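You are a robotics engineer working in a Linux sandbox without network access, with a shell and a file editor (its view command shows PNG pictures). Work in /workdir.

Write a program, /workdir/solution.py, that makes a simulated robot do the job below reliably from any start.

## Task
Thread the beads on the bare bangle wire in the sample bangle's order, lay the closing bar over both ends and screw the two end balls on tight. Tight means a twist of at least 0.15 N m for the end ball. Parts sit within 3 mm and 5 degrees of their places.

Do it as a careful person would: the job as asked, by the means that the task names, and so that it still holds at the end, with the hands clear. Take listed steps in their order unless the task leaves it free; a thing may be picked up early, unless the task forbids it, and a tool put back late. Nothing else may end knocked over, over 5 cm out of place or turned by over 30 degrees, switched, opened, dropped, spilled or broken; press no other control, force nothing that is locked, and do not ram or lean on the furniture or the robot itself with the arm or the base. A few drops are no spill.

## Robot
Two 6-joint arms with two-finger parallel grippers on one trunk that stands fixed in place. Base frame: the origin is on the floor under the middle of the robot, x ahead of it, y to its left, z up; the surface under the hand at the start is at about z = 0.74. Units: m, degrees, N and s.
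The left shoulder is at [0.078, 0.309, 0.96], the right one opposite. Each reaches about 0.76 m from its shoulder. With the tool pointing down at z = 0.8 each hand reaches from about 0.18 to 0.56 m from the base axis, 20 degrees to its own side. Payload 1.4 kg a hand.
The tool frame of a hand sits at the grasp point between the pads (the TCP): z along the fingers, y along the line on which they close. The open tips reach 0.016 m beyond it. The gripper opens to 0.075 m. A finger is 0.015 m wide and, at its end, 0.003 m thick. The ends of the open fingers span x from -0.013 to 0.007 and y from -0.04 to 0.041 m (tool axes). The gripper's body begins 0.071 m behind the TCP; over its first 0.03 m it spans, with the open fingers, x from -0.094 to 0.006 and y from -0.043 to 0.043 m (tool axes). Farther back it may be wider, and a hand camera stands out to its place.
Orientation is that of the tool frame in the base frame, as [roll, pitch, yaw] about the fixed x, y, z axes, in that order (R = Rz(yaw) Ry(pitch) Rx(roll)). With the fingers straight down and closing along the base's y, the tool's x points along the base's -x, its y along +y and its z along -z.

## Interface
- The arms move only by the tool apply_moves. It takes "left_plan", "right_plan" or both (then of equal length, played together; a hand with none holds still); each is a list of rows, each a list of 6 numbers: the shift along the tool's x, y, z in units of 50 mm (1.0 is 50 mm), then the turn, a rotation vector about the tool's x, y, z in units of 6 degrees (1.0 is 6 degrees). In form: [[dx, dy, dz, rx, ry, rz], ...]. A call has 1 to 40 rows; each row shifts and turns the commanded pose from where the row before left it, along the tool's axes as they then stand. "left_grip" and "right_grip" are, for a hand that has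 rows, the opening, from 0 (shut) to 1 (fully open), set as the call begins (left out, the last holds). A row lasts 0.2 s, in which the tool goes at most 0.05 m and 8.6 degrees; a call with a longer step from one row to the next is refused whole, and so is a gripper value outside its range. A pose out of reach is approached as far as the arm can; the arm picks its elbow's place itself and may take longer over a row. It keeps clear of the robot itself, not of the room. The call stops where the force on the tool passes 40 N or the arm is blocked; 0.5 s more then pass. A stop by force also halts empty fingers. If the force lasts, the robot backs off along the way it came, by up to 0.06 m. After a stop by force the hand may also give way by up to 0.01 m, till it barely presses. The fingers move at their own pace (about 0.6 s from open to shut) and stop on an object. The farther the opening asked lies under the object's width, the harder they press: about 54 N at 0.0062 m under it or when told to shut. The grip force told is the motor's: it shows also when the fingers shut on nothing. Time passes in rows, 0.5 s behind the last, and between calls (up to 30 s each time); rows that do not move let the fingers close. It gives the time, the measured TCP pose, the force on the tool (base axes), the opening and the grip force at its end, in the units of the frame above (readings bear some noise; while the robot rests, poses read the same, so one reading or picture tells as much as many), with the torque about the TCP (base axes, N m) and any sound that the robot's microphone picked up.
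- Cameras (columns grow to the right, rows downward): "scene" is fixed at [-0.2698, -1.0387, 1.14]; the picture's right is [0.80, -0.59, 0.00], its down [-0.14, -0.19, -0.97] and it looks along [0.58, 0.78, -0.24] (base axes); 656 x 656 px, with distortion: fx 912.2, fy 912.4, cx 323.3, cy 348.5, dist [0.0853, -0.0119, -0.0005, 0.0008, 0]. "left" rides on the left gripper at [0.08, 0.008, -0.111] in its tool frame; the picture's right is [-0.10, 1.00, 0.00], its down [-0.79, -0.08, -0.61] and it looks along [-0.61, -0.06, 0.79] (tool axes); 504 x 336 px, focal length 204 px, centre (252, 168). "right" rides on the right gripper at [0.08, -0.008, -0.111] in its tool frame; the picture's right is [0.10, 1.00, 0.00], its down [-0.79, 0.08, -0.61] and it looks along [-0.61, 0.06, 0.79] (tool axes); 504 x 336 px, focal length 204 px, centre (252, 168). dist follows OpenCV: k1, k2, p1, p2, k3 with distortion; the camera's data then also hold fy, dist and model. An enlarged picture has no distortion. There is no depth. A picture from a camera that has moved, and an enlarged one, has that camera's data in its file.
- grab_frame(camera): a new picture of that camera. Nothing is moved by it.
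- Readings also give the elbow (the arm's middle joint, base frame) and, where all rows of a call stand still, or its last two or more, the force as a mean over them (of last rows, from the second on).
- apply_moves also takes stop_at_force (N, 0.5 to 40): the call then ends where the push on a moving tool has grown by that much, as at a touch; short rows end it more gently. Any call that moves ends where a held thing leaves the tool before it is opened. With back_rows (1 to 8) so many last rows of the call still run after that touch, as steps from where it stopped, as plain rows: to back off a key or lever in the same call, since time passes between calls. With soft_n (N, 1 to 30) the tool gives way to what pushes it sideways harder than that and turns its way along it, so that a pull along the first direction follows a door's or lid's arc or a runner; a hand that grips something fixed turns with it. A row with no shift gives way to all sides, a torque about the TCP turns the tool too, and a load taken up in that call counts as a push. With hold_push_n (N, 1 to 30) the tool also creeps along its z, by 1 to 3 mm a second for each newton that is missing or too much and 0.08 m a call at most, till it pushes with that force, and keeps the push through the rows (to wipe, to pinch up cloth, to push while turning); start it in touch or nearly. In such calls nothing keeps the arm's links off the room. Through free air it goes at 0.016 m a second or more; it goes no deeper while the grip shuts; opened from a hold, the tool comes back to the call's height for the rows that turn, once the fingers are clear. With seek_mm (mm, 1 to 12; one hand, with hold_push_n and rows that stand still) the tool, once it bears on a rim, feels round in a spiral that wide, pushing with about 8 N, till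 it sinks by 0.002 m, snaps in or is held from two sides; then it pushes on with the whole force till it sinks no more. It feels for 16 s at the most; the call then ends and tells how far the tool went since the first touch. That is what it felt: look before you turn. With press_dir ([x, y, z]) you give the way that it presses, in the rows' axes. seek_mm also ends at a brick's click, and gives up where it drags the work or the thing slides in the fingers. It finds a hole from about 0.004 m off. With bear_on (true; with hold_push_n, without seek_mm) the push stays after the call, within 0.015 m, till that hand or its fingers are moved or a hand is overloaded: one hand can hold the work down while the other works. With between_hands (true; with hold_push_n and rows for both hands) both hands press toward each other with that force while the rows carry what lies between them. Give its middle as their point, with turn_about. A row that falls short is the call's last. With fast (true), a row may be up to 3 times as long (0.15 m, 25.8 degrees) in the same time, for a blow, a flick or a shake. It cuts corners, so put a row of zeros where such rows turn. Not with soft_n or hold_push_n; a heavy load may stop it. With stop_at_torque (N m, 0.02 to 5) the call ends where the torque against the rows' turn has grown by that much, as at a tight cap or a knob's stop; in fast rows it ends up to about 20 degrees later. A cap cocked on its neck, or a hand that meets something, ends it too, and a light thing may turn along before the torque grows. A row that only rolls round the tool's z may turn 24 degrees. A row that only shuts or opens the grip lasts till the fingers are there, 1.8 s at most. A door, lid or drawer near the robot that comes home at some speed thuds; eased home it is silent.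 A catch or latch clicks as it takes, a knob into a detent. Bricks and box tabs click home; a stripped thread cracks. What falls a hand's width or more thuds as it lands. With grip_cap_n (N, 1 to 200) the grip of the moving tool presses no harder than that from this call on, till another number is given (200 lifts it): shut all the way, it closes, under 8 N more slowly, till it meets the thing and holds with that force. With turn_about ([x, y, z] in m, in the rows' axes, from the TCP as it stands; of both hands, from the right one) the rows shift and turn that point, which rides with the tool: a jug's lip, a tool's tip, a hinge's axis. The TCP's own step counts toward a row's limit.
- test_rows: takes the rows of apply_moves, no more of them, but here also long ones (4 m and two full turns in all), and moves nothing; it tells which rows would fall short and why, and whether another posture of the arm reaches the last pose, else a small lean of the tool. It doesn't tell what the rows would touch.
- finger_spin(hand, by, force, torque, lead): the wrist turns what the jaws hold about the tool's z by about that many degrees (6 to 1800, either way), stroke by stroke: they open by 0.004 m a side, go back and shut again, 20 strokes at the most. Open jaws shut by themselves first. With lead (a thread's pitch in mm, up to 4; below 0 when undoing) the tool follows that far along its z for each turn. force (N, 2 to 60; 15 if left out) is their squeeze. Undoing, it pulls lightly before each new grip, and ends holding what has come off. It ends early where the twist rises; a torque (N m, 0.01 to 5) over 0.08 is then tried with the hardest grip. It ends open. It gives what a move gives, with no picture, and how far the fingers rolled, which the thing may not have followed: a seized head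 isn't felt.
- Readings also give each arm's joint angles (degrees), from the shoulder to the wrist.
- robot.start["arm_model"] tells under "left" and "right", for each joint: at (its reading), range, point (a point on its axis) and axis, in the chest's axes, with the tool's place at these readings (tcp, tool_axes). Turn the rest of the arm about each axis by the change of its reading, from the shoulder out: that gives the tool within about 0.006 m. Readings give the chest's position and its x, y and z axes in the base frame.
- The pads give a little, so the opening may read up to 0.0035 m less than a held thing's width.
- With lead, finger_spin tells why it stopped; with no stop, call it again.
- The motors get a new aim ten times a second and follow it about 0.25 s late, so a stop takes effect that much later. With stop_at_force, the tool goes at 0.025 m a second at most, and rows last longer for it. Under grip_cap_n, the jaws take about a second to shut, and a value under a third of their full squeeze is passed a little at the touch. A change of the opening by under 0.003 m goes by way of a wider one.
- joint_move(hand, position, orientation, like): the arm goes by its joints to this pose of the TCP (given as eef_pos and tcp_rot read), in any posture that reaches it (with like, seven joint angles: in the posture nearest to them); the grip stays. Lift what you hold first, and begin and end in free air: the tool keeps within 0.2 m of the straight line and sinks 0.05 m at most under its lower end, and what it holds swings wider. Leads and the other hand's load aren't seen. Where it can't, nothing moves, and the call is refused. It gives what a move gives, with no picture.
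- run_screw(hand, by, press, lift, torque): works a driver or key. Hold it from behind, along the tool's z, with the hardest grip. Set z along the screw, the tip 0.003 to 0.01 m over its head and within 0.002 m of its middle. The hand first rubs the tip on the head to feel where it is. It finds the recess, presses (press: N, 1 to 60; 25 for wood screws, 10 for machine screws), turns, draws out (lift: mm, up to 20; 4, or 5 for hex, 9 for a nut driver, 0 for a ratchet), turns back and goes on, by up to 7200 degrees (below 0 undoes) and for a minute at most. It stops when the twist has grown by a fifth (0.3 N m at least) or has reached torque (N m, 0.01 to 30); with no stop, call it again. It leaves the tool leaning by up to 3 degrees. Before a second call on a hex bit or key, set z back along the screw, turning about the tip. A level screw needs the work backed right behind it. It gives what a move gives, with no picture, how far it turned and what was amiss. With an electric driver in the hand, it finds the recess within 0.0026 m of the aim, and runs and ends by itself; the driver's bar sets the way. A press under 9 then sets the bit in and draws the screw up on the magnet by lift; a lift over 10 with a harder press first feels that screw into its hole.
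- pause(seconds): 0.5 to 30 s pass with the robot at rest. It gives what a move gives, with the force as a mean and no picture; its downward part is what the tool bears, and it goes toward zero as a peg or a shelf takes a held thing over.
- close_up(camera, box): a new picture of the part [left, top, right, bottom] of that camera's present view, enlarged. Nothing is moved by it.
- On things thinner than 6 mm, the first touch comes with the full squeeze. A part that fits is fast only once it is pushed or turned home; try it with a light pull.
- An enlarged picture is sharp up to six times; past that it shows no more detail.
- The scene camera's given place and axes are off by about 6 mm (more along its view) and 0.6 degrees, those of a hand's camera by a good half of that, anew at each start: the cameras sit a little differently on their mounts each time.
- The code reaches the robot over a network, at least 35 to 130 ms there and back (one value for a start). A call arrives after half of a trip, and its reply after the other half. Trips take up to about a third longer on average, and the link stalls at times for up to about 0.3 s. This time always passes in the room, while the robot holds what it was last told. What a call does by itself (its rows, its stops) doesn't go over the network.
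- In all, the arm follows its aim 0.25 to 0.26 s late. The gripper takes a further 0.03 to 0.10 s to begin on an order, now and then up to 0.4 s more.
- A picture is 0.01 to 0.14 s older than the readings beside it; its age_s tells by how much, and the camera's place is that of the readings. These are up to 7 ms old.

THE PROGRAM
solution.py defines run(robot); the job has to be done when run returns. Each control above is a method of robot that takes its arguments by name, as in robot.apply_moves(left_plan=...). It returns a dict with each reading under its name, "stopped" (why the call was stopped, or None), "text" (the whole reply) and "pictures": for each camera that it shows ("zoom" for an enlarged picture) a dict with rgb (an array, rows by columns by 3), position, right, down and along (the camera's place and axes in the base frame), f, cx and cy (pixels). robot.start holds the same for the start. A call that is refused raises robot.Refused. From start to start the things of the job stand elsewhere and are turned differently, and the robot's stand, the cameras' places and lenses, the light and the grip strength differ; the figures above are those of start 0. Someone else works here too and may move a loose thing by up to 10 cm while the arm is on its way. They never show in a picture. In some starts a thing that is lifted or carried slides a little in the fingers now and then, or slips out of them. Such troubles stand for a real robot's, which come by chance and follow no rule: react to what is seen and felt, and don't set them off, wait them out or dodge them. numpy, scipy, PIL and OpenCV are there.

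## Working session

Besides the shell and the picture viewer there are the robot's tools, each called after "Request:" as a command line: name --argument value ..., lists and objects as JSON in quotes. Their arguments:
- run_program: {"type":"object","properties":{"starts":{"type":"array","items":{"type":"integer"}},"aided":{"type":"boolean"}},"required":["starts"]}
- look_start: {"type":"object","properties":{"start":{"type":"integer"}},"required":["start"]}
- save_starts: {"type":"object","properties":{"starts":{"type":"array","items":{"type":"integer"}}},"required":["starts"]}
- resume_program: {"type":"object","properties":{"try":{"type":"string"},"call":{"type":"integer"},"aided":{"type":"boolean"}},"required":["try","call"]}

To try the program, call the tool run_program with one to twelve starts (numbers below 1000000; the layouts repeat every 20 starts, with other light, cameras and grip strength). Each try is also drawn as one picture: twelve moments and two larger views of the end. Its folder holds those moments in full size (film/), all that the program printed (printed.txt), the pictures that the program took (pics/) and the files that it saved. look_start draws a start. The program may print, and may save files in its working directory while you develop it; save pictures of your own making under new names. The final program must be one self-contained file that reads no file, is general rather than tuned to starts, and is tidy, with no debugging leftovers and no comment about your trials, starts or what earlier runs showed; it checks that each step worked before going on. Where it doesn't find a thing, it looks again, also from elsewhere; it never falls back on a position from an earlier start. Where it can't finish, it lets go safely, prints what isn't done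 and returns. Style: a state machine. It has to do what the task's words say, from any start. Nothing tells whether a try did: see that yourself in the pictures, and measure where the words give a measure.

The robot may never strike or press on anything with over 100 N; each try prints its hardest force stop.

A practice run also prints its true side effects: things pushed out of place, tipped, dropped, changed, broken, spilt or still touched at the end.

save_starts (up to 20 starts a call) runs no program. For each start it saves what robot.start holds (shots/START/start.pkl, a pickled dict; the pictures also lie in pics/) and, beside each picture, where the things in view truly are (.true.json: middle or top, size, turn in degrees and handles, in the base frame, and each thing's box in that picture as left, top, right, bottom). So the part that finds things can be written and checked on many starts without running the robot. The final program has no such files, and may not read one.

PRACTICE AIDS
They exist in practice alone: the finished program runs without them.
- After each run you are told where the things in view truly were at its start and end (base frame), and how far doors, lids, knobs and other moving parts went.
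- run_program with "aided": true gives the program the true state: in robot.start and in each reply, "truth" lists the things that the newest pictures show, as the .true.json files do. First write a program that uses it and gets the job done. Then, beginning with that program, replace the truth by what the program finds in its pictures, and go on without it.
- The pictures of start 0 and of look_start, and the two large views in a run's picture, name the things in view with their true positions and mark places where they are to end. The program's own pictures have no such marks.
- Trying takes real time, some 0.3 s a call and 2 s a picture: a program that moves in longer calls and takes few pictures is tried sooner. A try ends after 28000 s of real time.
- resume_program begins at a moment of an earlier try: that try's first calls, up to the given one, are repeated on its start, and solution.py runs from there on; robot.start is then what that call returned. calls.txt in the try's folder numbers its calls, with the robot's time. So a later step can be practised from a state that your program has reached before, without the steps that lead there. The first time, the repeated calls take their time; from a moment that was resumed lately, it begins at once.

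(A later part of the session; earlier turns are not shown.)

```bash
cd /workdir && ls && wc -l src/*.py && for s in 403 417 427; do echo == $s; grep -E "TWIST|FINAL|##" runs/031_start$s/trace.txt | head -80; done
```

```text
an1.py
an10.py
an11.py
an12.py
an13.py
an14.py
an15.py
an16.py
an17.py
an18.py
an19.py
an2.py
an20.py
an21.py
an22.py
an23.py
an24.py
an25.py
an26.py
an27.py
an28.py
an29.py
an3.py
an30.py
an31.py
an32.py
an33.py
an34.py
an35.py
an36.py
an37.py
an38.py
an39.py
an4.py
an40.py
an41.py
an42.py
an43.py
an44.py
an45.py
an46.py
an47.py
an48.py
an49.py
an5.py
an50.py
an51.py
an52.py
an53.py
an54.py
an55.py
an56.py
an57.py
an58.py
an59.py
an6.py
an60.py
an7.py
an8.py
an9.py
build.py
core.py
creep.py
dev.py
drop.py
ed.py
exp.py
exp_old.py
exp_screw.py
exp_t.py
kin.py
lg.py
mkcache.py
mont.py
old
pics
quick.py
resume.py
runs
shots
show.py
solution.py
src
start0
summ.py
sunk.py
tmp
twist.py
vis.py
   96 src/00_base.py
  115 src/10_kin.py
  103 src/20_view.py
  102 src/30_round.py
  182 src/35_shape.py
  109 src/40_calib.py
  128 src/45_layout.py
  167 src/47_parts.py
  112 src/48_table.py
  127 src/50_arm.py
   60 src/60_survey.py
  167 src/65_plan.py
  457 src/80_job.py
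 1925 total
== 403
[58] ## line_up: the held thing left the tool
[61] ## inspect: the white bead is not where it was
[119] ## line_up: the held thing left the tool
[128] ## line_up: the white bead is not in the fingers as it was
[134] ## check: the white bead is not on the bangle
[192] ## line_up: the held thing left the tool
[196] ## inspect_bar: the closing bar is not where it was
[196] ## choose: no closing bar is in sight
[232] ## inspect_bar: the closing bar is not where it was
[232] ## choose: no closing bar is in sight
[271] ## inspect: the end ball is not where it was
[302] TWIST 0 1.5 1.4 0.039 [ 0.60 -0.40  0.50] [-157.0] [-89.0]
[302] TWIST 0 3 2.5 0.052 [ 0.40 -0.90 -0.80] [-157.0] [-89.0]
[302] TWIST 0 4 3.8 -0.035 [ 7.20 -2.50  0.10] [-157.0] [-89.0]
[302] TWIST 0 5 4.8 0.025 [-0.50 -0.80 -0.30] [-157.0] [-89.0]
[302] TWIST 0 6 5.9 0.041 [ 0.20 -0.30 -1.50] [-157.0] [-89.0]
[302] TWIST 0 7 6.8 0.046 [-0.80 -1.00  0.50] [-157.0] [-89.0]
[302] TWIST 0 8 7.6 0.042 [-1.60  0.80 -0.60] [-157.0] [-89.0]
[303] TWIST 1 1.5 0.4 0.221 [-0.90 -0.20 -1.80] [-157.0] [-89.0]
[303] TWIST 1 3 1.4 0.242 [ 0.40 -1.20 -1.20] [-158.0] [-89.0]
[303] TWIST 1 4 2.6 0.232 [-0.30 -0.80 -1.10] [-158.0] [-89.0]
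[303] TWIST 1 5 3.5 0.182 [ 0.00 -0.90 -2.10] [-158.0] [-89.0]
[303] TWIST 1 6 4.5 0.153 [-2.00 -0.40 -1.70] [-158.0] [-89.0]
[303] TWIST 1 7 5.6 0.191 [-2.10  0.60 -1.80] [-159.0] [-90.0]
[303] TWIST 1 8 6.4 0.212 [ 1.00 -1.90 -2.00] [-159.0] [-90.0]
[310] ## line_up: the held thing left the tool
[346] TWIST 0 1.5 1.6 0.07 [-0.20  0.10 -0.60] [-139.0] [-93.0]
[346] TWIST 0 3 3.3 0.033 [-2.50  1.60 -0.50] [-139.0] [-93.0]
[346] TWIST 0 4 3.8 0.043 [-0.40 -1.10 -0.10] [-139.0] [-93.0]
[346] TWIST 0 5 5.2 0.069 [ 1.00 -0.70  0.30] [-139.0] [-93.0]
[346] TWIST 0 6 6.3 0.04 [ 0.80 -0.80  0.80] [-139.0] [-93.0]
[346] TWIST 0 7 7.0 0.042 [ 0.10 -0.80  0.50] [-139.0] [-93.0]
[346] TWIST 0 8 8.1 0.029 [ 1.50 -0.80  0.70] [-139.0] [-93.0]
[347] TWIST 1 1.5 0.9 0.196 [-3.20  0.30  0.00] [-139.0] [-93.0]
[347] TWIST 1 3 1.4 0.292 [ 1.80 -1.70 -0.30] [-140.0] [-93.0]
[347] TWIST 1 4 2.4 0.341 [-3.00 -0.50  0.50] [-141.0] [-94.0]
[347] TWIST 1 5 3.3 0.317 [-0.90 -0.90 -0.70] [-141.0] [-94.0]
[347] TWIST 1 6 4.0 0.396 [ 1.60 -2.20  1.10] [-142.0] [-95.0]
[347] TWIST 1 7 5.3 0.454 [-10.40   4.40  -0.20] [-143.0] [-96.0]
[347] TWIST 1 8 6.5 0.243 [ 0.40 -2.50  1.70] [-143.0] [-97.0]
[348] FINAL {'name': 'teal bead', 'centre': [0.494, 0.031, 0.789], 'yaw': -179.0, 'tilt': 56, 'foot_top_z': [0.777, 0.8]}
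[348] FINAL {'name': 'white bead', 'centre': [0.493, 0.022, 0.799], 'yaw': -95.0, 'tilt': 140, 'foot_top_z': [0.788, 0.809]}
[348] FINAL {'name': 'pink bead', 'centre': [0.501, 0.086, 0.811], 'yaw': -151.0, 'tilt': 15, 'foot_top_z': [0.803, 0.82]}
[348] FINAL {'name': 'yellow bead', 'centre': [0.492, 0.015, 0.824], 'yaw': 155.0, 'tilt': 2, 'foot_top_z': [0.818, 0.831]}
[348] FINAL {'name': 'white bead', 'centre': [0.501, 0.087, 0.836], 'yaw': -110.0, 'tilt': 2, 'foot_top_z': [0.83, 0.843]}
[348] FINAL {'name': 'purple bead', 'centre': [0.492, 0.015, 0.848], 'yaw': -5.0, 'tilt': 2, 'foot_top_z': [0.842, 0.855]}
[348] FINAL {'name': 'teal bead', 'centre': [0.499, 0.071, 0.789], 'yaw': 21.0, 'tilt': 56, 'foot_top_z': [0.776, 0.802]}
[348] FINAL {'name': 'white bead', 'centre': [0.5, 0.08, 0.799], 'yaw': -59.0, 'tilt': 39, 'foot_top_z': [0.787, 0.81]}
[348] FINAL {'name': 'pink bead', 'centre': [0.492, 0.016, 0.811], 'yaw': 17.0, 'tilt': 16, 'foot_top_z': [0.802, 0.82]}
[348] FINAL {'name': 'yellow bead', 'centre': [0.501, 0.087, 0.824], 'yaw': 109.0, 'tilt': 2, 'foot_top_z': [0.818, 0.831]}
[348] FINAL {'name': 'white bead', 'centre': [0.492, 0.016, 0.836], 'yaw': -109.0, 'tilt': 2, 'foot_top_z': [0.83, 0.843]}
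[348] FINAL {'name': 'purple bead', 'centre': [0.501, 0.086, 0.848], 'yaw': -142.0, 'tilt': 2, 'foot_top_z': [0.842, 0.855]}
[348] FINAL {'name': 'closing bar', 'centre': [0.497, 0.05, 0.857], 'yaw': 83.0, 'tilt': 179, 'foot_top_z': [0.854, 0.86]}
[348] FINAL {'name': 'end ball', 'centre': [0.501, 0.087, 0.87], 'yaw': -166.0, 'tilt': 0, 'foot_top_z': [0.862, 0.877]}
[348] FINAL {'name': 'end ball', 'centre': [0.492, 0.015, 0.87], 'yaw': -143.0, 'tilt': 0, 'foot_top_z': [0.862, 0.877]}
[348] FINAL {'name': 'bare bangle wire', 'centre': [0.496, 0.051, 0.821], 'yaw': -97.0, 'tilt': 0, 'foot_top_z': [0.775, 0.867]}
[349] ## Done: the beads match the sample, the bar is on and both end balls are tight
== 417
[58] ## line_up: the held thing left the tool
[117] ## line_up: the held thing left the tool
[152] ## line_up: the held thing left the tool
[204] TWIST 0 1.5 1.2 0.059 [-2.60 -1.60 -0.80] [84.0] [-90.0]
[204] TWIST 0 3 2.9 0.033 [-0.90 -1.10  0.30] [84.0] [-90.0]
[204] TWIST 0 4 3.8 0.071 [ 0.70  0.00  0.70] [84.0] [-90.0]
[204] TWIST 0 5 4.7 0.038 [-0.30  0.50 -0.10] [84.0] [-90.0]
[204] TWIST 0 6 6.0 0.128 [-12.50  -7.80  -1.90] [84.0] [-90.0]
[204] TWIST 0 7 6.9 0.063 [-1.10 -1.10 -0.10] [84.0] [-90.0]
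[204] TWIST 0 8 7.9 0.007 [-1.00  0.70  0.40] [84.0] [-90.0]
[205] TWIST 1 1.5 0.7 0.19 [ 0.00  0.10  0.70] [84.0] [-90.0]
[205] TWIST 1 3 1.7 0.273 [-0.10 -0.90  0.90] [83.0] [-90.0]
[205] TWIST 1 4 2.2 0.326 [ 0.30 -1.40  1.00] [83.0] [-90.0]
[205] TWIST 1 5 3.3 0.291 [ 0.90  0.20  1.70] [82.0] [-90.0]
[205] TWIST 1 6 4.4 0.316 [ 2.00 -0.80  1.40] [81.0] [-90.0]
[205] TWIST 1 7 5.6 0.304 [ 0.90 -0.60  1.80] [80.0] [-90.0]
[205] TWIST 1 8 6.8 0.313 [ 1.30 -0.40  1.70] [80.0] [-90.0]
[212] ## line_up: the held thing left the tool
[245] ## tighten: the end ball is not tight yet
[253] TWIST 0 1.5 1.7 0.043 [ 2.40  0.50 -0.90] [32.0] [-91.0]
[253] TWIST 0 3 2.9 0.049 [-1.60 -0.30 -1.00] [32.0] [-91.0]
[253] TWIST 0 4 3.8 0.045 [-0.20 -1.30 -0.90] [32.0] [-91.0]
[253] TWIST 0 5 5.0 0.054 [-1.60 -1.50 -0.30] [32.0] [-91.0]
[253] TWIST 0 6 5.9 0.033 [ 0.50 -0.60  0.40] [32.0] [-91.0]
[253] TWIST 0 7 7.1 0.014 [-1.20 -1.30  0.70] [32.0] [-91.0]
[253] TWIST 0 8 8.2 0.042 [-1.40 -1.10 -1.30] [32.0] [-91.0]
[254] TWIST 1 1.5 0.9 0.23 [-1.10 -0.70  0.70] [31.0] [-92.0]
[254] TWIST 1 3 1.7 0.326 [-0.90 -1.70 -1.00] [31.0] [-92.0]
[254] TWIST 1 4 2.4 0.304 [ 2.80  0.10 -0.20] [31.0] [-92.0]
[254] TWIST 1 5 3.7 0.259 [ 2.40 -1.10 -0.50] [31.0] [-92.0]
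[254] TWIST 1 6 5.0 0.239 [-2.30 -2.70 -1.70] [30.0] [-92.0]
[254] TWIST 1 7 6.0 0.248 [ 0.30 -1.50 -0.60] [30.0] [-92.0]
[254] TWIST 1 8 6.8 0.201 [-2.60 -2.90 -0.20] [30.0] [-92.0]
[255] FINAL {'name': 'teal bead', 'centre': [0.549, -0.028, 0.789], 'yaw': -128.0, 'tilt': 56, 'foot_top_z': [0.777, 0.801]}
[255] FINAL {'name': 'white bead', 'centre': [0.547, -0.078, 0.799], 'yaw': 56.0, 'tilt': 39, 'foot_top_z': [0.787, 0.81]}
[255] FINAL {'name': 'pink bead', 'centre': [0.547, -0.083, 0.811], 'yaw': -19.0, 'tilt': 15, 'foot_top_z': [0.803, 0.82]}
[255] FINAL {'name': 'yellow bead', 'centre': [0.546, -0.084, 0.824], 'yaw': 138.0, 'tilt': 2, 'foot_top_z': [0.818, 0.831]}
[255] FINAL {'name': 'white bead', 'centre': [0.549, -0.012, 0.836], 'yaw': -159.0, 'tilt': 2, 'foot_top_z': [0.83, 0.843]}
[255] FINAL {'name': 'purple bead', 'centre': [0.546, -0.085, 0.848], 'yaw': -50.0, 'tilt': 2, 'foot_top_z': [0.842, 0.855]}
[255] FINAL {'name': 'teal bead', 'centre': [0.547, -0.068, 0.789], 'yaw': -23.0, 'tilt': 56, 'foot_top_z': [0.776, 0.801]}
[255] FINAL {'name': 'white bead', 'centre': [0.549, -0.019, 0.799], 'yaw': 128.0, 'tilt': 39, 'foot_top_z': [0.787, 0.81]}
[255] FINAL {'name': 'pink bead', 'centre': [0.55, -0.013, 0.812], 'yaw': 118.0, 'tilt': 12, 'foot_top_z': [0.803, 0.82]}
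[255] FINAL {'name': 'yellow bead', 'centre': [0.549, -0.012, 0.824], 'yaw': -113.0, 'tilt': 4, 'foot_top_z': [0.817, 0.831]}
[255] FINAL {'name': 'white bead', 'centre': [0.547, -0.084, 0.836], 'yaw': -68.0, 'tilt': 2, 'foot_top_z': [0.83, 0.843]}
[255] FINAL {'name': 'purple bead', 'centre': [0.549, -0.013, 0.848], 'yaw': 51.0, 'tilt': 1, 'foot_top_z': [0.842, 0.855]}
[255] FINAL {'name': 'closing bar', 'centre': [0.547, -0.049, 0.857], 'yaw': -92.0, 'tilt': 1, 'foot_top_z': [0.854, 0.86]}
[255] FINAL {'name': 'end ball', 'centre': [0.549, -0.012, 0.87], 'yaw': 79.0, 'tilt': 0, 'foot_top_z': [0.862, 0.877]}
[255] FINAL {'name': 'end ball', 'centre': [0.546, -0.084, 0.87], 'yaw': 31.0, 'tilt': 0, 'foot_top_z': [0.862, 0.877]}
[255] FINAL {'name': 'bare bangle wire', 'centre': [0.548, -0.048, 0.821], 'yaw': -92.0, 'tilt': 0, 'foot_top_z': [0.775, 0.867]}
[256] ## Done: the beads match the sample, the bar is on and both end balls are tight
== 427
[62] ## line_up: the held thing left the tool
[116] ## line_up: the held thing left the tool
[151] ## line_up: the held thing left the tool
[202] ## tighten: the end ball is not tight yet
[212] TWIST 0 1.5 1.3 0.026 [ 1.80  1.70  0.40] [128.0] [-89.0]
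[212] TWIST 0 3 2.7 0.041 [-0.50 -0.50  0.30] [128.0] [-89.0]
[212] TWIST 0 4 3.6 0.002 [-1.70 -1.60 -0.90] [128.0] [-89.0]
[212] TWIST 0 5 4.7 0.047 [ 1.20 -0.70 -0.90] [128.0] [-89.0]
[212] TWIST 0 6 6.0 0.08 [-1.30 -0.70 -0.80] [128.0] [-89.0]
[212] TWIST 0 7 6.7 0.038 [-1.20 -2.10 -0.20] [128.0] [-89.0]
[212] TWIST 0 8 8.1 0.057 [ 1.60  1.20 -0.10] [128.0] [-89.0]
[213] TWIST 1 1.5 0.8 0.17 [-2.10 -1.30 -1.50] [128.0] [-89.0]
[213] TWIST 1 3 1.4 0.256 [ 0.30 -1.40  0.40] [127.0] [-90.0]
[213] TWIST 1 4 2.3 0.356 [-0.20 -1.70 -0.80] [127.0] [-90.0]
[213] TWIST 1 5 3.4 0.311 [-0.60 -0.60 -0.70] [126.0] [-90.0]
[213] TWIST 1 6 4.4 0.324 [ 2.70  0.20 -0.70] [125.0] [-90.0]
[213] TWIST 1 7 5.5 0.299 [ 0.30 -2.00 -0.50] [124.0] [-90.0]
[213] TWIST 1 8 6.6 0.301 [ 0.40  0.00  0.00] [123.0] [-90.0]
[220] ## line_up: the held thing left the tool
[223] ## inspect: the end ball is not where it was
[260] TWIST 0 1.5 1.1 0.051 [-0.40 -0.50 -0.40] [-73.0] [-91.0]
[260] TWIST 0 3 2.8 0.029 [ 0.70  0.40 -0.90] [-73.0] [-91.0]
[260] TWIST 0 4 4.0 0.037 [ 1.60  1.30 -0.10] [-73.0] [-91.0]
[260] TWIST 0 5 4.7 0.089 [-1.10  0.00 -0.30] [-73.0] [-91.0]
[260] TWIST 0 6 6.0 0.021 [ 1.50  0.00  0.00] [-73.0] [-91.0]
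[260] TWIST 0 7 7.0 0.074 [-1.40 -1.00  0.20] [-73.0] [-91.0]
[260] TWIST 0 8 7.8 0.049 [ 1.40  0.40  0.10] [-73.0] [-91.0]
[261] TWIST 1 1.5 0.5 0.196 [-1.40 -2.10  0.00] [-74.0] [-91.0]
[261] TWIST 1 3 1.4 0.276 [ 2.30 -0.40  0.60] [-74.0] [-91.0]
[261] TWIST 1 4 2.2 0.307 [ 0.30 -1.20  0.40] [-75.0] [-92.0]
[261] TWIST 1 5 3.0 0.32 [ 0.30 -1.90  0.40] [-75.0] [-92.0]
[261] TWIST 1 6 4.0 0.33 [ 0.10  0.00 -0.30] [-75.0] [-92.0]
[261] TWIST 1 7 5.1 0.311 [-2.60 -2.60 -0.20] [-76.0] [-93.0]
[261] TWIST 1 8 6.1 0.33 [ 1.50  0.30  0.60] [-76.0] [-93.0]
[262] FINAL {'name': 'teal bead', 'centre': [0.497, -0.028, 0.789], 'yaw': -162.0, 'tilt': 56, 'foot_top_z': [0.776, 0.801]}
[262] FINAL {'name': 'white bead', 'centre': [0.494, -0.084, 0.836], 'yaw': -97.0, 'tilt': 5, 'foot_top_z': [0.829, 0.843]}
[262] FINAL {'name': 'pink bead', 'centre': [0.493, -0.083, 0.811], 'yaw': 72.0, 'tilt': 17, 'foot_top_z': [0.803, 0.82]}
[262] FINAL {'name': 'yellow bead', 'centre': [0.494, -0.085, 0.824], 'yaw': 35.0, 'tilt': 5, 'foot_top_z': [0.817, 0.831]}
[262] FINAL {'name': 'white bead', 'centre': [0.498, -0.013, 0.836], 'yaw': 24.0, 'tilt': 4, 'foot_top_z': [0.829, 0.843]}
[262] FINAL {'name': 'purple bead', 'centre': [0.498, -0.012, 0.848], 'yaw': 39.0, 'tilt': 4, 'foot_top_z': [0.841, 0.855]}
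[262] FINAL {'name': 'teal bead', 'centre': [0.495, -0.068, 0.789], 'yaw': -24.0, 'tilt': 56, 'foot_top_z': [0.776, 0.801]}
[262] FINAL {'name': 'white bead', 'centre': [0.497, -0.019, 0.799], 'yaw': 153.0, 'tilt': 39, 'foot_top_z': [0.787, 0.81]}
[262] FINAL {'name': 'pink bead', 'centre': [0.497, -0.013, 0.811], 'yaw': 3.0, 'tilt': 16, 'foot_top_z': [0.803, 0.82]}
[262] FINAL {'name': 'yellow bead', 'centre': [0.498, -0.012, 0.824], 'yaw': 167.0, 'tilt': 176, 'foot_top_z': [0.818, 0.831]}
[262] FINAL {'name': 'white bead', 'centre': [0.494, -0.078, 0.799], 'yaw': -81.0, 'tilt': 36, 'foot_top_z': [0.788, 0.809]}
[262] FINAL {'name': 'purple bead', 'centre': [0.494, -0.085, 0.848], 'yaw': 116.0, 'tilt': 5, 'foot_top_z': [0.841, 0.855]}
[262] FINAL {'name': 'closing bar', 'centre': [0.497, -0.048, 0.857], 'yaw': 87.0, 'tilt': 1, 'foot_top_z': [0.854, 0.86]}
[262] FINAL {'name': 'end ball', 'centre': [0.498, -0.012, 0.87], 'yaw': 121.0, 'tilt': 0, 'foot_top_z': [0.862, 0.877]}
[262] FINAL {'name': 'end ball', 'centre': [0.494, -0.084, 0.87], 'yaw': -75.0, 'tilt': 0, 'foot_top_z': [0.862, 0.877]}
[262] FINAL {'name': 'bare bangle wire', 'centre': [0.496, -0.048, 0.821], 'yaw': -93.0, 'tilt': 0, 'foot_top_z': [0.775, 0.867]}
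[263] ## Done: the beads match the sample, the bar is on and both end balls are tight
```

```bash
cd /workdir && cat src/80_job.py
```

```text
# ---------------------------------------------------------------- the job

CARRY_GRIP_N = 25
TURNING_GRIP_N = 30
FULL_GRIP_N = 200
RELEASE_OPENING = 0.028
SWING_OPENING = 0.034
SEAT_TWIST_NM = 0.1
TIGHTENING_TWIST_NM = 0.2
PROOF_TWIST_NM = 0.17
MOST_TURNS = 12
SURVEY_SWINGS = (0, 25, -12, 50)
THREADING_TRIES = np.array([(0, 0), (-0.0021, 0), (0.0021, 0), (0, -0.0018), (0, 0.0018)])
TROUBLES_A_STEP = 14


class Job:
    """The state machine. Each state is a method that does one step, checks it and returns the next state."""

    def __init__(self, robot):
        shared = {'reading': robot.start}
        self.robot, self.table = robot, Table()
        self.arms = [Arm(robot, side, shared) for side in ('left', 'right')]
        self.part = self.grasp = self.yaw = self.swing = self.failed = None
        self.holding = self.calibrated = False
        self.troubles = self.surveys = self.turned = 0

    @property
    def bangle(self):
        return self.table.bangle

    def run(self, state):
        while state:
            try:
                state = state()
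            except (Trouble, self.robot.Refused) as trouble:
                print(f'{state.__name__}: {trouble}')
                self.failed, self.troubles = state.__name__, self.troubles + 1
                state = self.recover if self.troubles <= TROUBLES_A_STEP else self.give_up

    # ---- helpers

    def travel(self, arm, goal, opening=None):
        """Take a hand through free air to a goal, with the other one out of its way."""
        if arm is not self.arm:
            self.travel(self.arm, park_pose(self.arm))
            self.arm = arm
        load = None
        if self.holding:
            ends = BAR_HOLES if self.part.kind == 'bar' else np.zeros((1, 3))
            load = np.c_[place(self.grasp.frame, ends), np.full(len(ends), 0.01)]
        way = way_to(arm, goal, self.table, load)
        legs = [way[:1], way[1:]] if way[0][2, 3] - arm.here[2, 3] > 0.015 else [way]
        legs = legs + [[goal]] if way[-1][2, 3] - goal[2, 3] > 0.015 else legs[:-1] + [legs[-1] + [goal]]
        for leg in legs:
            arm.move(*leg, opening=opening, rest=1)

    def let_go(self):
        self.arm.grip(RELEASE_OPENING)
        self.holding = False
        self.arm.nudge(0.03 * UP, step=0.01)

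    def lay_down(self, regrasp):
        arm, goal = self.arm, plan_set_down(self.arms, self.table, self.grasp, regrasp)
        self.travel(arm, shifted(goal, 0.03 * UP))
        arm.settle(shifted(goal, 0.009 * UP), 0.003)
        arm.move(shifted(goal, -0.002 * UP), step=0.003, rest=1, free=False)
        self.part.frame, self.part.tried = self.grasp.held_at, []
        note('set', (arm.here - goal)[:3, 3] * 1e3)
        self.table.parts.append(self.part)
        self.let_go()

    def see_lying(self, reach):
        """Find the part on the table from close by. Returns whether it is within reach of where it was."""
        part = self.part
        size, pixel, spin = (0.056, 0.0002, 3) if part.kind == 'bar' else (0.0135, 0.0001, 0.01)
        view = self.arm.look_at(place(part.frame, part.shape.points), 0.01)
        fit = Edges(view, part.position, size + reach, pixel).find(part.shape, [part.frame], reach, tilt=3, spin=spin)
        note('  fit', fit.support, (fit.position - part.position) * 1e3, local(self.arm.here, fit.position) * 1e3, np.degrees(turn_vector(fit.frame[:3, :3] @ part.frame[:3, :3].T)))
        if fit.support > 0.4:
            part.frame = fit.frame if part.kind == 'bar' else pose(part.frame[:3, :3], fit.position)
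        return fit.support > 0.4

    def see_held(self, view, reach):
        """Find the part between the fingers, where it may have slid or tipped. A ball may also be the wrong way up."""
        expected, shape = self.grasp.held_at, self.part.shape
        if self.part.kind == 'bar':
            size, pixel, tips, leeway = 0.056, 0.0002, (0, -4, 4, -8, 8), dict(depth=0.002, tilt=3, spin=5)
        elif self.part.is_bead:
            size, pixel, tips, leeway = 0.0135, 0.00012, range(-36, 37, 9), dict(depth=3e-5, tilt=3)
        else:
            size, pixel, tips, leeway = 0.0135, 0.00012, (0, -12, 12, -24, 24, 180), dict(depth=3e-5)
        edges = Edges(view, expected[:3, 3], size + reach, pixel)
        fits = {tip: edges.find(shape, [expected @ upright(0, np.zeros(3), tip)], reach, **leeway) for tip in tips}
        fit = fits[max(tips, key=lambda tip: fits[tip].support + 0.14 * (tip == 0))]
        note('held', fit.support, local(self.arm.here, fit.position) * 1e3, np.degrees(turn_vector(expected[:3, :3].T @ fit.frame[:3, :3])), self.arm.width)
        if fit.support < 0.35 or self.arm.width < 0.008:
            raise Trouble(f'the {self.part} is not in the fingers as it was')
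        self.grasp.saw(np.linalg.inv(self.arm.here) @ fit.frame)

    def bangle_views(self, turns):
        """Pictures from before the bangle, each after the bangle has been found in it anew."""
        arms = sorted(self.arms, key=lambda a: a is not self.arm)[:2 - self.holding]
        for arm, goal in itertools.islice(front_poses(arms, self.bangle, 30), 2):
            self.travel(arm, goal, None if self.holding else FULL_OPENING)
            view = arm.look_at(self.bangle.corners)
            if self.bangle.find(view, turns):
                yield view

    def over_wire(self, offset, turned=0.0):
        """The tool pose that holds the part's underside so far ahead of, beside and above the wire's end."""
        seat = upright(self.yaw, self.bangle.tip(self.bangle.end) + self.part.height / 2 * UP)
        return self.grasp.tool_for(self.yaw + turned, place(seat, offset))

    def off_wire(self):
        """How far the held part's underside is ahead of, beside and above the wire's end."""
        return local(self.over_wire(np.zeros(3)) @ self.grasp.frame, self.grasp.held_at[:3, 3])

    def swing_to(self, yaw, above=0.004):
        """Swing the open hand round the ball to a heading, and find the ball from there."""
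        arm, swing = self.arm, self.swing
        now = heading(-arm.here[:3, 0])
        eased = (1 - np.cos(np.linspace(0, np.pi, 3 + int(abs(yaw - now) / 14))[1:])) / 2
        arm.move(*[swing.tool_at(now + t * (yaw - now), above) for t in eased], swing=24, rest=1, fast=True)
        ball = swing.ball_at(yaw)
        fit = Edges(arm.look_at(ball), ball, 0.022, 0.00012).find(BALL, [upright(0, ball)], 0.008, depth=0.004, tilt=2)
        note('  ball', fit.support, fit.position * 1e3, (fit.position - ball) * 1e3, local(arm.here, fit.position) * 1e3)
        if fit.support < 0.4:
            raise Trouble('the end ball is not on the wire')
        swing.saw(yaw, fit.position)

    def stroke(self, span, pace, squeeze, twist):
        """Grip the ball and turn it by a span, at a pace (degrees a row). Returns whether it met that twist."""
        arm, swing = self.arm, self.swing
        first = min(swing.first, (swing.first + swing.last + span) / 2)
        self.swing_to(first)
        arm.settle(swing.tool_at(first), 0.0015, tries=9)
        point = local(arm.here, swing.ball_at(first)) * [1, 0, 1]
        arm.grip(0.0, grip_cap_n=squeeze)
        if arm.width < 0.012:
            raise Trouble('the fingers missed the end ball')
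        yaws = np.arange(first - pace, max(first - span, swing.last) - 0.1, -pace)
        stopped = arm.move(*[swing.tool_at(yaw, point=point) for yaw in yaws], swing=8.5, free=False, stop_at_torque=twist)
        held = arm.width > 0.012
        self.turned += first - heading(-arm.here[:3, 0])
        r = arm.reading; F, M = np.array(r[arm.side + '_force']), np.array(r[arm.side + '_moment']); ball = swing.ball_at(heading(-arm.here[:3, 0]))
        note('stroke', twist, round(first - heading(-arm.here[:3, 0]), 1), round(self.turned), (place(arm.here, point) - ball) * 1e3, F, (M + np.cross(arm.here[:3, 3] - ball, F))[2], arm.width)
        arm.grip(SWING_OPENING)
        if not held:
            raise Trouble('the fingers came off the end ball')
        return stopped

    # ---- states

    def survey(self):
        """Look over the whole table, each time from elsewhere. The first pictures also tell how the arms' readings are off."""
        swing = SURVEY_SWINGS[self.surveys % len(SURVEY_SWINGS)]
        self.surveys += 1
        if self.bangle:
            self.travel(self.arm, park_pose(self.arm))
        views = survey_views(self.arms, swing)
        sightings = [seen for view in views for seen in sight_round_parts(view)]
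        if not self.calibrated:
            calibrate(views, sightings, FULL_OPENING)
            self.calibrated = True
        top = TopView(views, FULL_OPENING)
        if not (swing and self.bangle):
            self.table.find_fixtures(top)
            self.table.parts = []
        self.table.find_parts(top, sightings)
        return self.find_wire

    def find_wire(self):
        """Find the bangle that is being made, and go on from what is on it and in the hand."""
        view = next(self.bangle_views(range(-60, 61, 4)), None)
        if view is None:
            raise Trouble('the wire is not in sight')
        if not self.table.sample.count:
            return self.read_sample
        if self.holding:
            return self.lift
        if self.bangle.wears(self.bangle.count, view):
            return self.measure_swing if self.bangle.next.kind == 'ball' else self.advance
        return self.choose

    def read_sample(self):
        """Read the order of the beads off the sample."""
        sample_bangle = Bangle(self.table.sample.frame)
        sample_bangle.count = len(sample_bangle.places)
        for arm, goal in itertools.islice(front_poses(self.arms, sample_bangle, 48), 4):
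            self.travel(arm, goal)
            view = arm.look_at(sample_bangle.corners, 0.02)
            found = sample_bangle.find(view, range(-15, 16, 5))
            kinds = [sample_bangle.part_at(i).kind_in(view) for i in range(BEAD_COUNT)]
            note('sample', kinds)
            if found and all(kinds):
                for bead, kind in zip(self.bangle.places, kinds):
                    bead.kind = 'yellow' if kind == 'ball' else kind
                self.table.sample = sample_bangle
                return self.choose
        raise Trouble('the sample cannot be read')

    def choose(self):
        """Choose the part that goes on next: for each end, the one that lies most to its side."""
        fitting = [part for part in self.table.parts if part.kind == self.bangle.next.kind]
        if not fitting:
            raise Trouble(f'no {self.bangle.next} is in sight')
        if self.part not in fitting or self.troubles % 4 == 3:
            self.part = max(fitting, key=lambda part: self.bangle.end * part.position[1] - (part is self.part))
        return self.inspect_bar if self.part.kind == 'bar' else self.inspect

    def inspect(self):
        """Look closely at a round part: is it still there, and how does it lie?"""
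        part, found = self.part, []
        for elevations in ((58, 70, 50, 40, 33), (80, 70, 45, 36)):
            poses = list(itertools.islice(view_poses(self.arms, self.table, part, elevations), 1 + self.troubles % 3))
            for arm, goal in poses[-1:]:
                self.travel(arm, goal, FULL_OPENING)
                view = arm.look_at(part.position, 0.04)
                found += [(view, point) for kind, point in self.table.update(view, part.position, 0.03)
                          if kind == part.kind and norm(point - part.position) < 0.012][:1]
            if part.is_bead or not found:
                break
        support = part.fit_lie(found) if found else 0
        note('inspect', part, support, part.position * 1e3, part.frame[:3, 2])
        self.table.parts = [other for other in self.table.parts if other is not part] + [part] * (support > 0.33)
        if support > 0.33:
            return self.plan
        self.table.update(self.arm.look_at(part.position, 0.12), part.position, 0)
        raise Trouble(f'the {part} is not where it was')

    def inspect_bar(self):
        bar = self.part
        for arm, goal in itertools.islice(view_poses(self.arms, self.table, bar, (58, 70, 45)), 3):
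            self.travel(arm, goal, FULL_OPENING)
            view = arm.look_at(bar.position, 0.06)
            sight = bar.position - view.eye
            guesses = [upright(heading(bar.frame[:3, 0]) + angle, meet_level(view.eye, sight, z))
                       for angle in range(-8, 9, 2) for z in np.arange(TABLE_Z, BAR_REST_Z + 0.006, 0.005)]
            fit = Edges(view, bar.position, 0.07, 0.0003).find(BAR, guesses, 0.012, keep=2, spin=5)
            note('bar', fit.support, fit.position * 1e3, heading(fit.frame[:3, 0]))
            if fit.support > 0.45:
                bar.frame = upright(heading(fit.frame[:3, 0]), fit.position)
                return self.plan
        self.table.parts.remove(bar)
        raise Trouble('the closing bar is not where it was')

    def plan(self):
        self.grasp = plan_grasp(self.arms, self.table, self.part)
        return self.pick if self.grasp else self.drag

    def drag(self):
        """Draw a part that cannot be grasped nearer, with a fingertip on its top."""
        part = self.part
        arm, goal, shift = plan_drag(self.arms, self.table, part)
        note('drag', arm.side, Rotation.from_matrix(goal[:3, :3]).as_euler('ZYZ', degrees=True))
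        self.travel(arm, shifted(goal, 0.035 * UP + shift / 2), FULL_OPENING)
        arm.settle(shifted(goal, 0.012 * UP), 0.002)
        arm.grip(FULL_OPENING)
        expected = part.position
        if not self.see_lying(0.011):
            raise Trouble(f'the {part} is not where it was')
        goal = shifted(goal, part.position - expected)
        arm.settle(shifted(goal, 0.004 * UP), 0.001)
        arm.move(shifted(goal, -0.001 * UP), step=0.003, rest=1, free=False, press=1)
        arm.look_at(part.position); note('  on', (arm.here - goal)[:3, 3] * 1e3)
        arm.move(*[shifted(goal, t * shift - 0.001 * UP) for t in np.linspace(0.1, 1, 10)], rest=1, free=False, press=1)
        arm.look_at(part.position + shift, 0.04); note('  off', (arm.here - shifted(goal, shift))[:3, 3] * 1e3)
        arm.nudge(0.02 * UP, step=0.005)
        part.frame = shifted(part.frame, shift)
        return self.choose

    def pick(self):
        """Go down on the part, led by the hand's camera, and shut the fingers."""
        arm, part, grasp = self.grasp.arm, self.part, self.grasp
        part.tried.append(grasp.rotation)
        note('pick', arm.side, Rotation.from_matrix(grasp.rotation).as_euler('ZYZ', degrees=True), grasp.point * 1e3, grasp.opening)
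        self.travel(arm, grasp.tool_over(0.03), grasp.opening)
        if not self.see_lying(0.011):
            raise Trouble(f'the {part} is not where it was')
        for height, within in ((0.012, 0.003), (0.0, 0.001), (0.0, 0.001)):
            arm.settle(grasp.tool_over(height), within)
            self.see_lying(0.004)
            if norm((local(arm.here, part.position) - grasp.point)[::2]) < (0.004 if part.kind == 'bar' else 0.0027):
                break
        else:
            raise Trouble(f'the fingers do not get round the {part}')
        if part.depth < 0.005:
            arm.move(grasp.tool_over(-0.001), free=False, press=1.5)
        arm.grip(0.0, grip_cap_n=CARRY_GRIP_N)
        grasp.saw(np.linalg.inv(arm.here) @ part.frame)
        if arm.width < 0.008:
            raise Trouble(f'the fingers missed the {part}')
        self.holding = True
        self.table.parts.remove(part)
        return self.lift

    def lift(self):
        self.travel(self.arm, self.arm.true(self.arm.solve(shifted(self.arm.here, 0.035 * UP), self.arm.joints, 0.012)[0]))
        self.see_held(self.arm.look_at(place(self.grasp.held_at, self.part.shape.points), 0.01), 0.005)
        self.yaw = self.grasp.delivery(self.bangle, self.troubles)
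        return self.set_down if self.yaw is None or self.part.kind != self.bangle.next.kind else self.line_up

    def set_down(self):
        """Lay the part on a free spot, turned so that it can be taken better."""
        self.lay_down(regrasp=True)
        return self.survey if self.failed == 'find_wire' else self.choose

    def line_up(self):
        """Bring the part over the wire, and find both by the hand's camera."""
        arm, grasp, bangle = self.arm, self.grasp, self.bangle
        is_bar = self.part.kind == 'bar'
        over = self.part.height / 2 * UP - 0.018 * is_bar * level(bangle.yaw)
        self.travel(arm, grasp.tool_for(self.yaw, bangle.tip(bangle.end) + over + 0.018 * UP))
        for reach, gap in ((0.009, 0.008), (0.005, None)):
            body = place(grasp.held_at, self.part.shape.points)
            if self.part.is_bead:
                view = arm.look_at([bangle.tip(1), bangle.tip(-1), *body], reach + 0.008)
                found = bangle.find_end(view, reach, [body])
            else:
                view = arm.look_at([bangle.tip(1) - 0.04 * UP, bangle.tip(-1) - 0.04 * UP, *body], reach + 0.008)
                found = bangle.find(view, range(-4, 5, 4))
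            if not found:
                raise Trouble('the wire is not where it was')
            if bangle.count == BAR_INDEX + 1 and gap and not bangle.wears(BAR_INDEX, view):
                bangle.count = BAR_INDEX
                raise Trouble('the closing bar has come off')
            self.see_held(arm.look_at(body, 0.01) if self.part.kind == 'ball' else view, 0.004)
            self.yaw += is_bar * wrap(bangle.yaw + 90 - self.yaw, 180)
            if gap:
                arm.settle(grasp.tool_for(self.yaw, bangle.tip(bangle.end) + over + gap * UP), 0.002)
        return self.start_ball if self.part.kind == 'ball' else self.thread

    def thread(self):
        """Lower a bead or the bar on the wire. If it lands on the tip, slide it on till it sinks, or try next to there."""
        arm = self.arm
        usual = [-0.0011, 0] if self.part.is_bead else [0.0024, 0.0011 * level(self.yaw - self.bangle.yaw)[1]]
        for ahead, aside in usual + THREADING_TRIES:
            arm.settle(self.over_wire([ahead, aside, 0.002]), 0.0008)
            aim = np.array([ahead, aside, -0.008])
            for _ in range(3):
                arm.move(self.over_wire(aim), step=0.003, rest=1, free=False)
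                note('  sunk', self.off_wire())
                if -0.0075 < self.off_wire()[2] < -0.003:
                    arm.move(self.over_wire(aim - 0.004 * UP), step=0.003, rest=1, free=False)
                    note('  sunk', self.off_wire())
                if self.off_wire()[2] < -0.0065:
                    self.let_go()
                    return self.check
                aim += [0.0015, aside - self.off_wire()[1], 0]
            arm.move(self.over_wire([*self.off_wire()[:2], 0.003]), step=0.004, free=False)
        raise Trouble(f'the {self.part} does not go on the wire')

    def start_ball(self):
        """Press the ball lightly on the thread and turn it in. It has caught if it withstands a light pull."""
        arm, ahead = self.arm, (-0.0005, -0.002, 0.001)[self.troubles % 3]
        arm.settle(self.over_wire([ahead, 0, 0.002]), 0.0006)
        arm.move(self.over_wire([ahead, 0, -0.0015]), step=0.002, rest=1, free=False, press=1.0)
        note('  sunk', self.off_wire())
        arm.move(*[self.over_wire([ahead, 0, -0.0015], -angle) for angle in range(5, 46, 5)], rest=1, free=False, press=2.0)
        note('  sunk', self.off_wire())
        arm.move(self.over_wire([ahead, 0, 0.0055], -45), step=0.003, rest=1, free=False)
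        note('  sunk', self.off_wire())
        if self.off_wire()[2] > 0.003:
            raise Trouble('the end ball has not caught the thread')
        self.let_go()
        return self.measure_swing

    def measure_swing(self):
        """Find the ball from the end, the middle and the start of the hand's swing round it."""
        swing = self.swing = Swing(self.arms, self.bangle.tip(self.bangle.end) + 0.006 * UP)
        note('strokes', swing.arm.side, swing.first, swing.last)
        self.travel(swing.arm, swing.tool_at(swing.last, 0.014), SWING_OPENING)
        yaws, seen = np.linspace(swing.last, swing.first, 3), []
        for yaw, above in zip(yaws, (0.01, 0.004, 0.004)):
            self.swing_to(yaw, above)
            seen.append(swing.ball_at(yaw))
        swing.curve, self.turned = np.polyfit(yaws, seen, 2), 0
        return self.run_down

    def run_down(self):
        """Turn the ball down its thread in long strokes, till it meets its seat."""
        if self.turned > 360 * MOST_TURNS:
            raise Trouble('the end ball does not come to its seat')
        return self.tighten if self.stroke(180, 8, TURNING_GRIP_N, SEAT_TWIST_NM) else self.run_down

    def tighten(self):
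        """Turn the ball tight, slowly. It is tight if it then withstands the proof twist under a new grip."""
        self.stroke(19.5, 1.5, FULL_GRIP_N, TIGHTENING_TWIST_NM)
        if not self.stroke(7.5, 1.5, FULL_GRIP_N, PROOF_TWIST_NM):
            raise Trouble('the end ball is not tight yet')
        self.arm.nudge(0.03 * UP, step=0.01)
        return self.check

    def check(self):
        """See whether the part has come to rest in its place."""
        if not any(self.bangle.wears(self.bangle.count, view) for view in self.bangle_views(range(-12, 13, 4))):
            raise Trouble(f'the {self.bangle.next} is not on the bangle')
        return self.advance

    def advance(self):
        self.bangle.count += 1
        self.troubles, self.surveys, self.failed = 0, 0, None
        return self.choose if self.bangle.count < len(self.bangle.places) else self.finish

    def recover(self):
        """Back off, and look again at whatever the failed step has left in doubt."""
        if self.holding and self.arm.width > 0.008:
            self.arm.nudge(0.015 * UP, step=0.005, free=False)
            if self.failed == 'find_wire' or self.troubles % 4 == 0:
                return self.set_down
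            return self.find_wire if self.failed == 'line_up' else self.lift
        if self.holding:
            self.part.frame = upright(heading(self.grasp.held_at[:3, 0]), [*self.grasp.held_at[:2, 3], TABLE_Z + RADIUS])
            self.table.parts.append(self.part)
        self.let_go()
        if not self.bangle or self.failed in ('survey', 'find_wire', 'read_sample', 'choose', 'check'):
            return self.survey
        return self.choose if self.failed in ('inspect', 'inspect_bar', 'drag', 'pick', 'lift', 'set_down') else self.find_wire

    def give_up(self):
        """Put down what is in the hand, take the hands away and tell what is left to do."""
        try:
            if self.holding:
                self.lay_down(regrasp=False)
            else:
                self.let_go()
            if self.bangle:
                self.travel(self.arm, park_pose(self.arm))
        except (Trouble, self.robot.Refused) as trouble:
            print(f'The hand is not clear: {trouble}')
        if self.bangle and self.table.sample.count:
            print('Not done:', ', '.join(str(part) for part in self.bangle.places[self.bangle.count:]))
        else:
            print('Not done: the beads, the closing bar and the end balls')

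    def finish(self):
        """Look over the whole bangle once more, and take the hands away."""
        arms, bangle = sorted(self.arms, key=lambda a: a is not self.arm), self.bangle
        doubtful = range(bangle.count)
        for arm, goal in itertools.islice(front_poses(arms, bangle, 48), 3):
            if doubtful:
                self.travel(arm, goal, FULL_OPENING)
                view = arm.look_at(bangle.corners)
                bangle.find(view, range(-12, 13, 4))
                doubtful = [index for index in doubtful if not bangle.wears(index, view)]
        self.travel(self.arm, park_pose(self.arm))
        if doubtful:
            print('Not seen in place at the end:', ', '.join(str(bangle.places[index]) for index in doubtful))
        else:
            print('Done: the beads match the sample, the bar is on and both end balls are tight')


def run(robot):
    job = Job(robot)
    job.run(job.survey)
```

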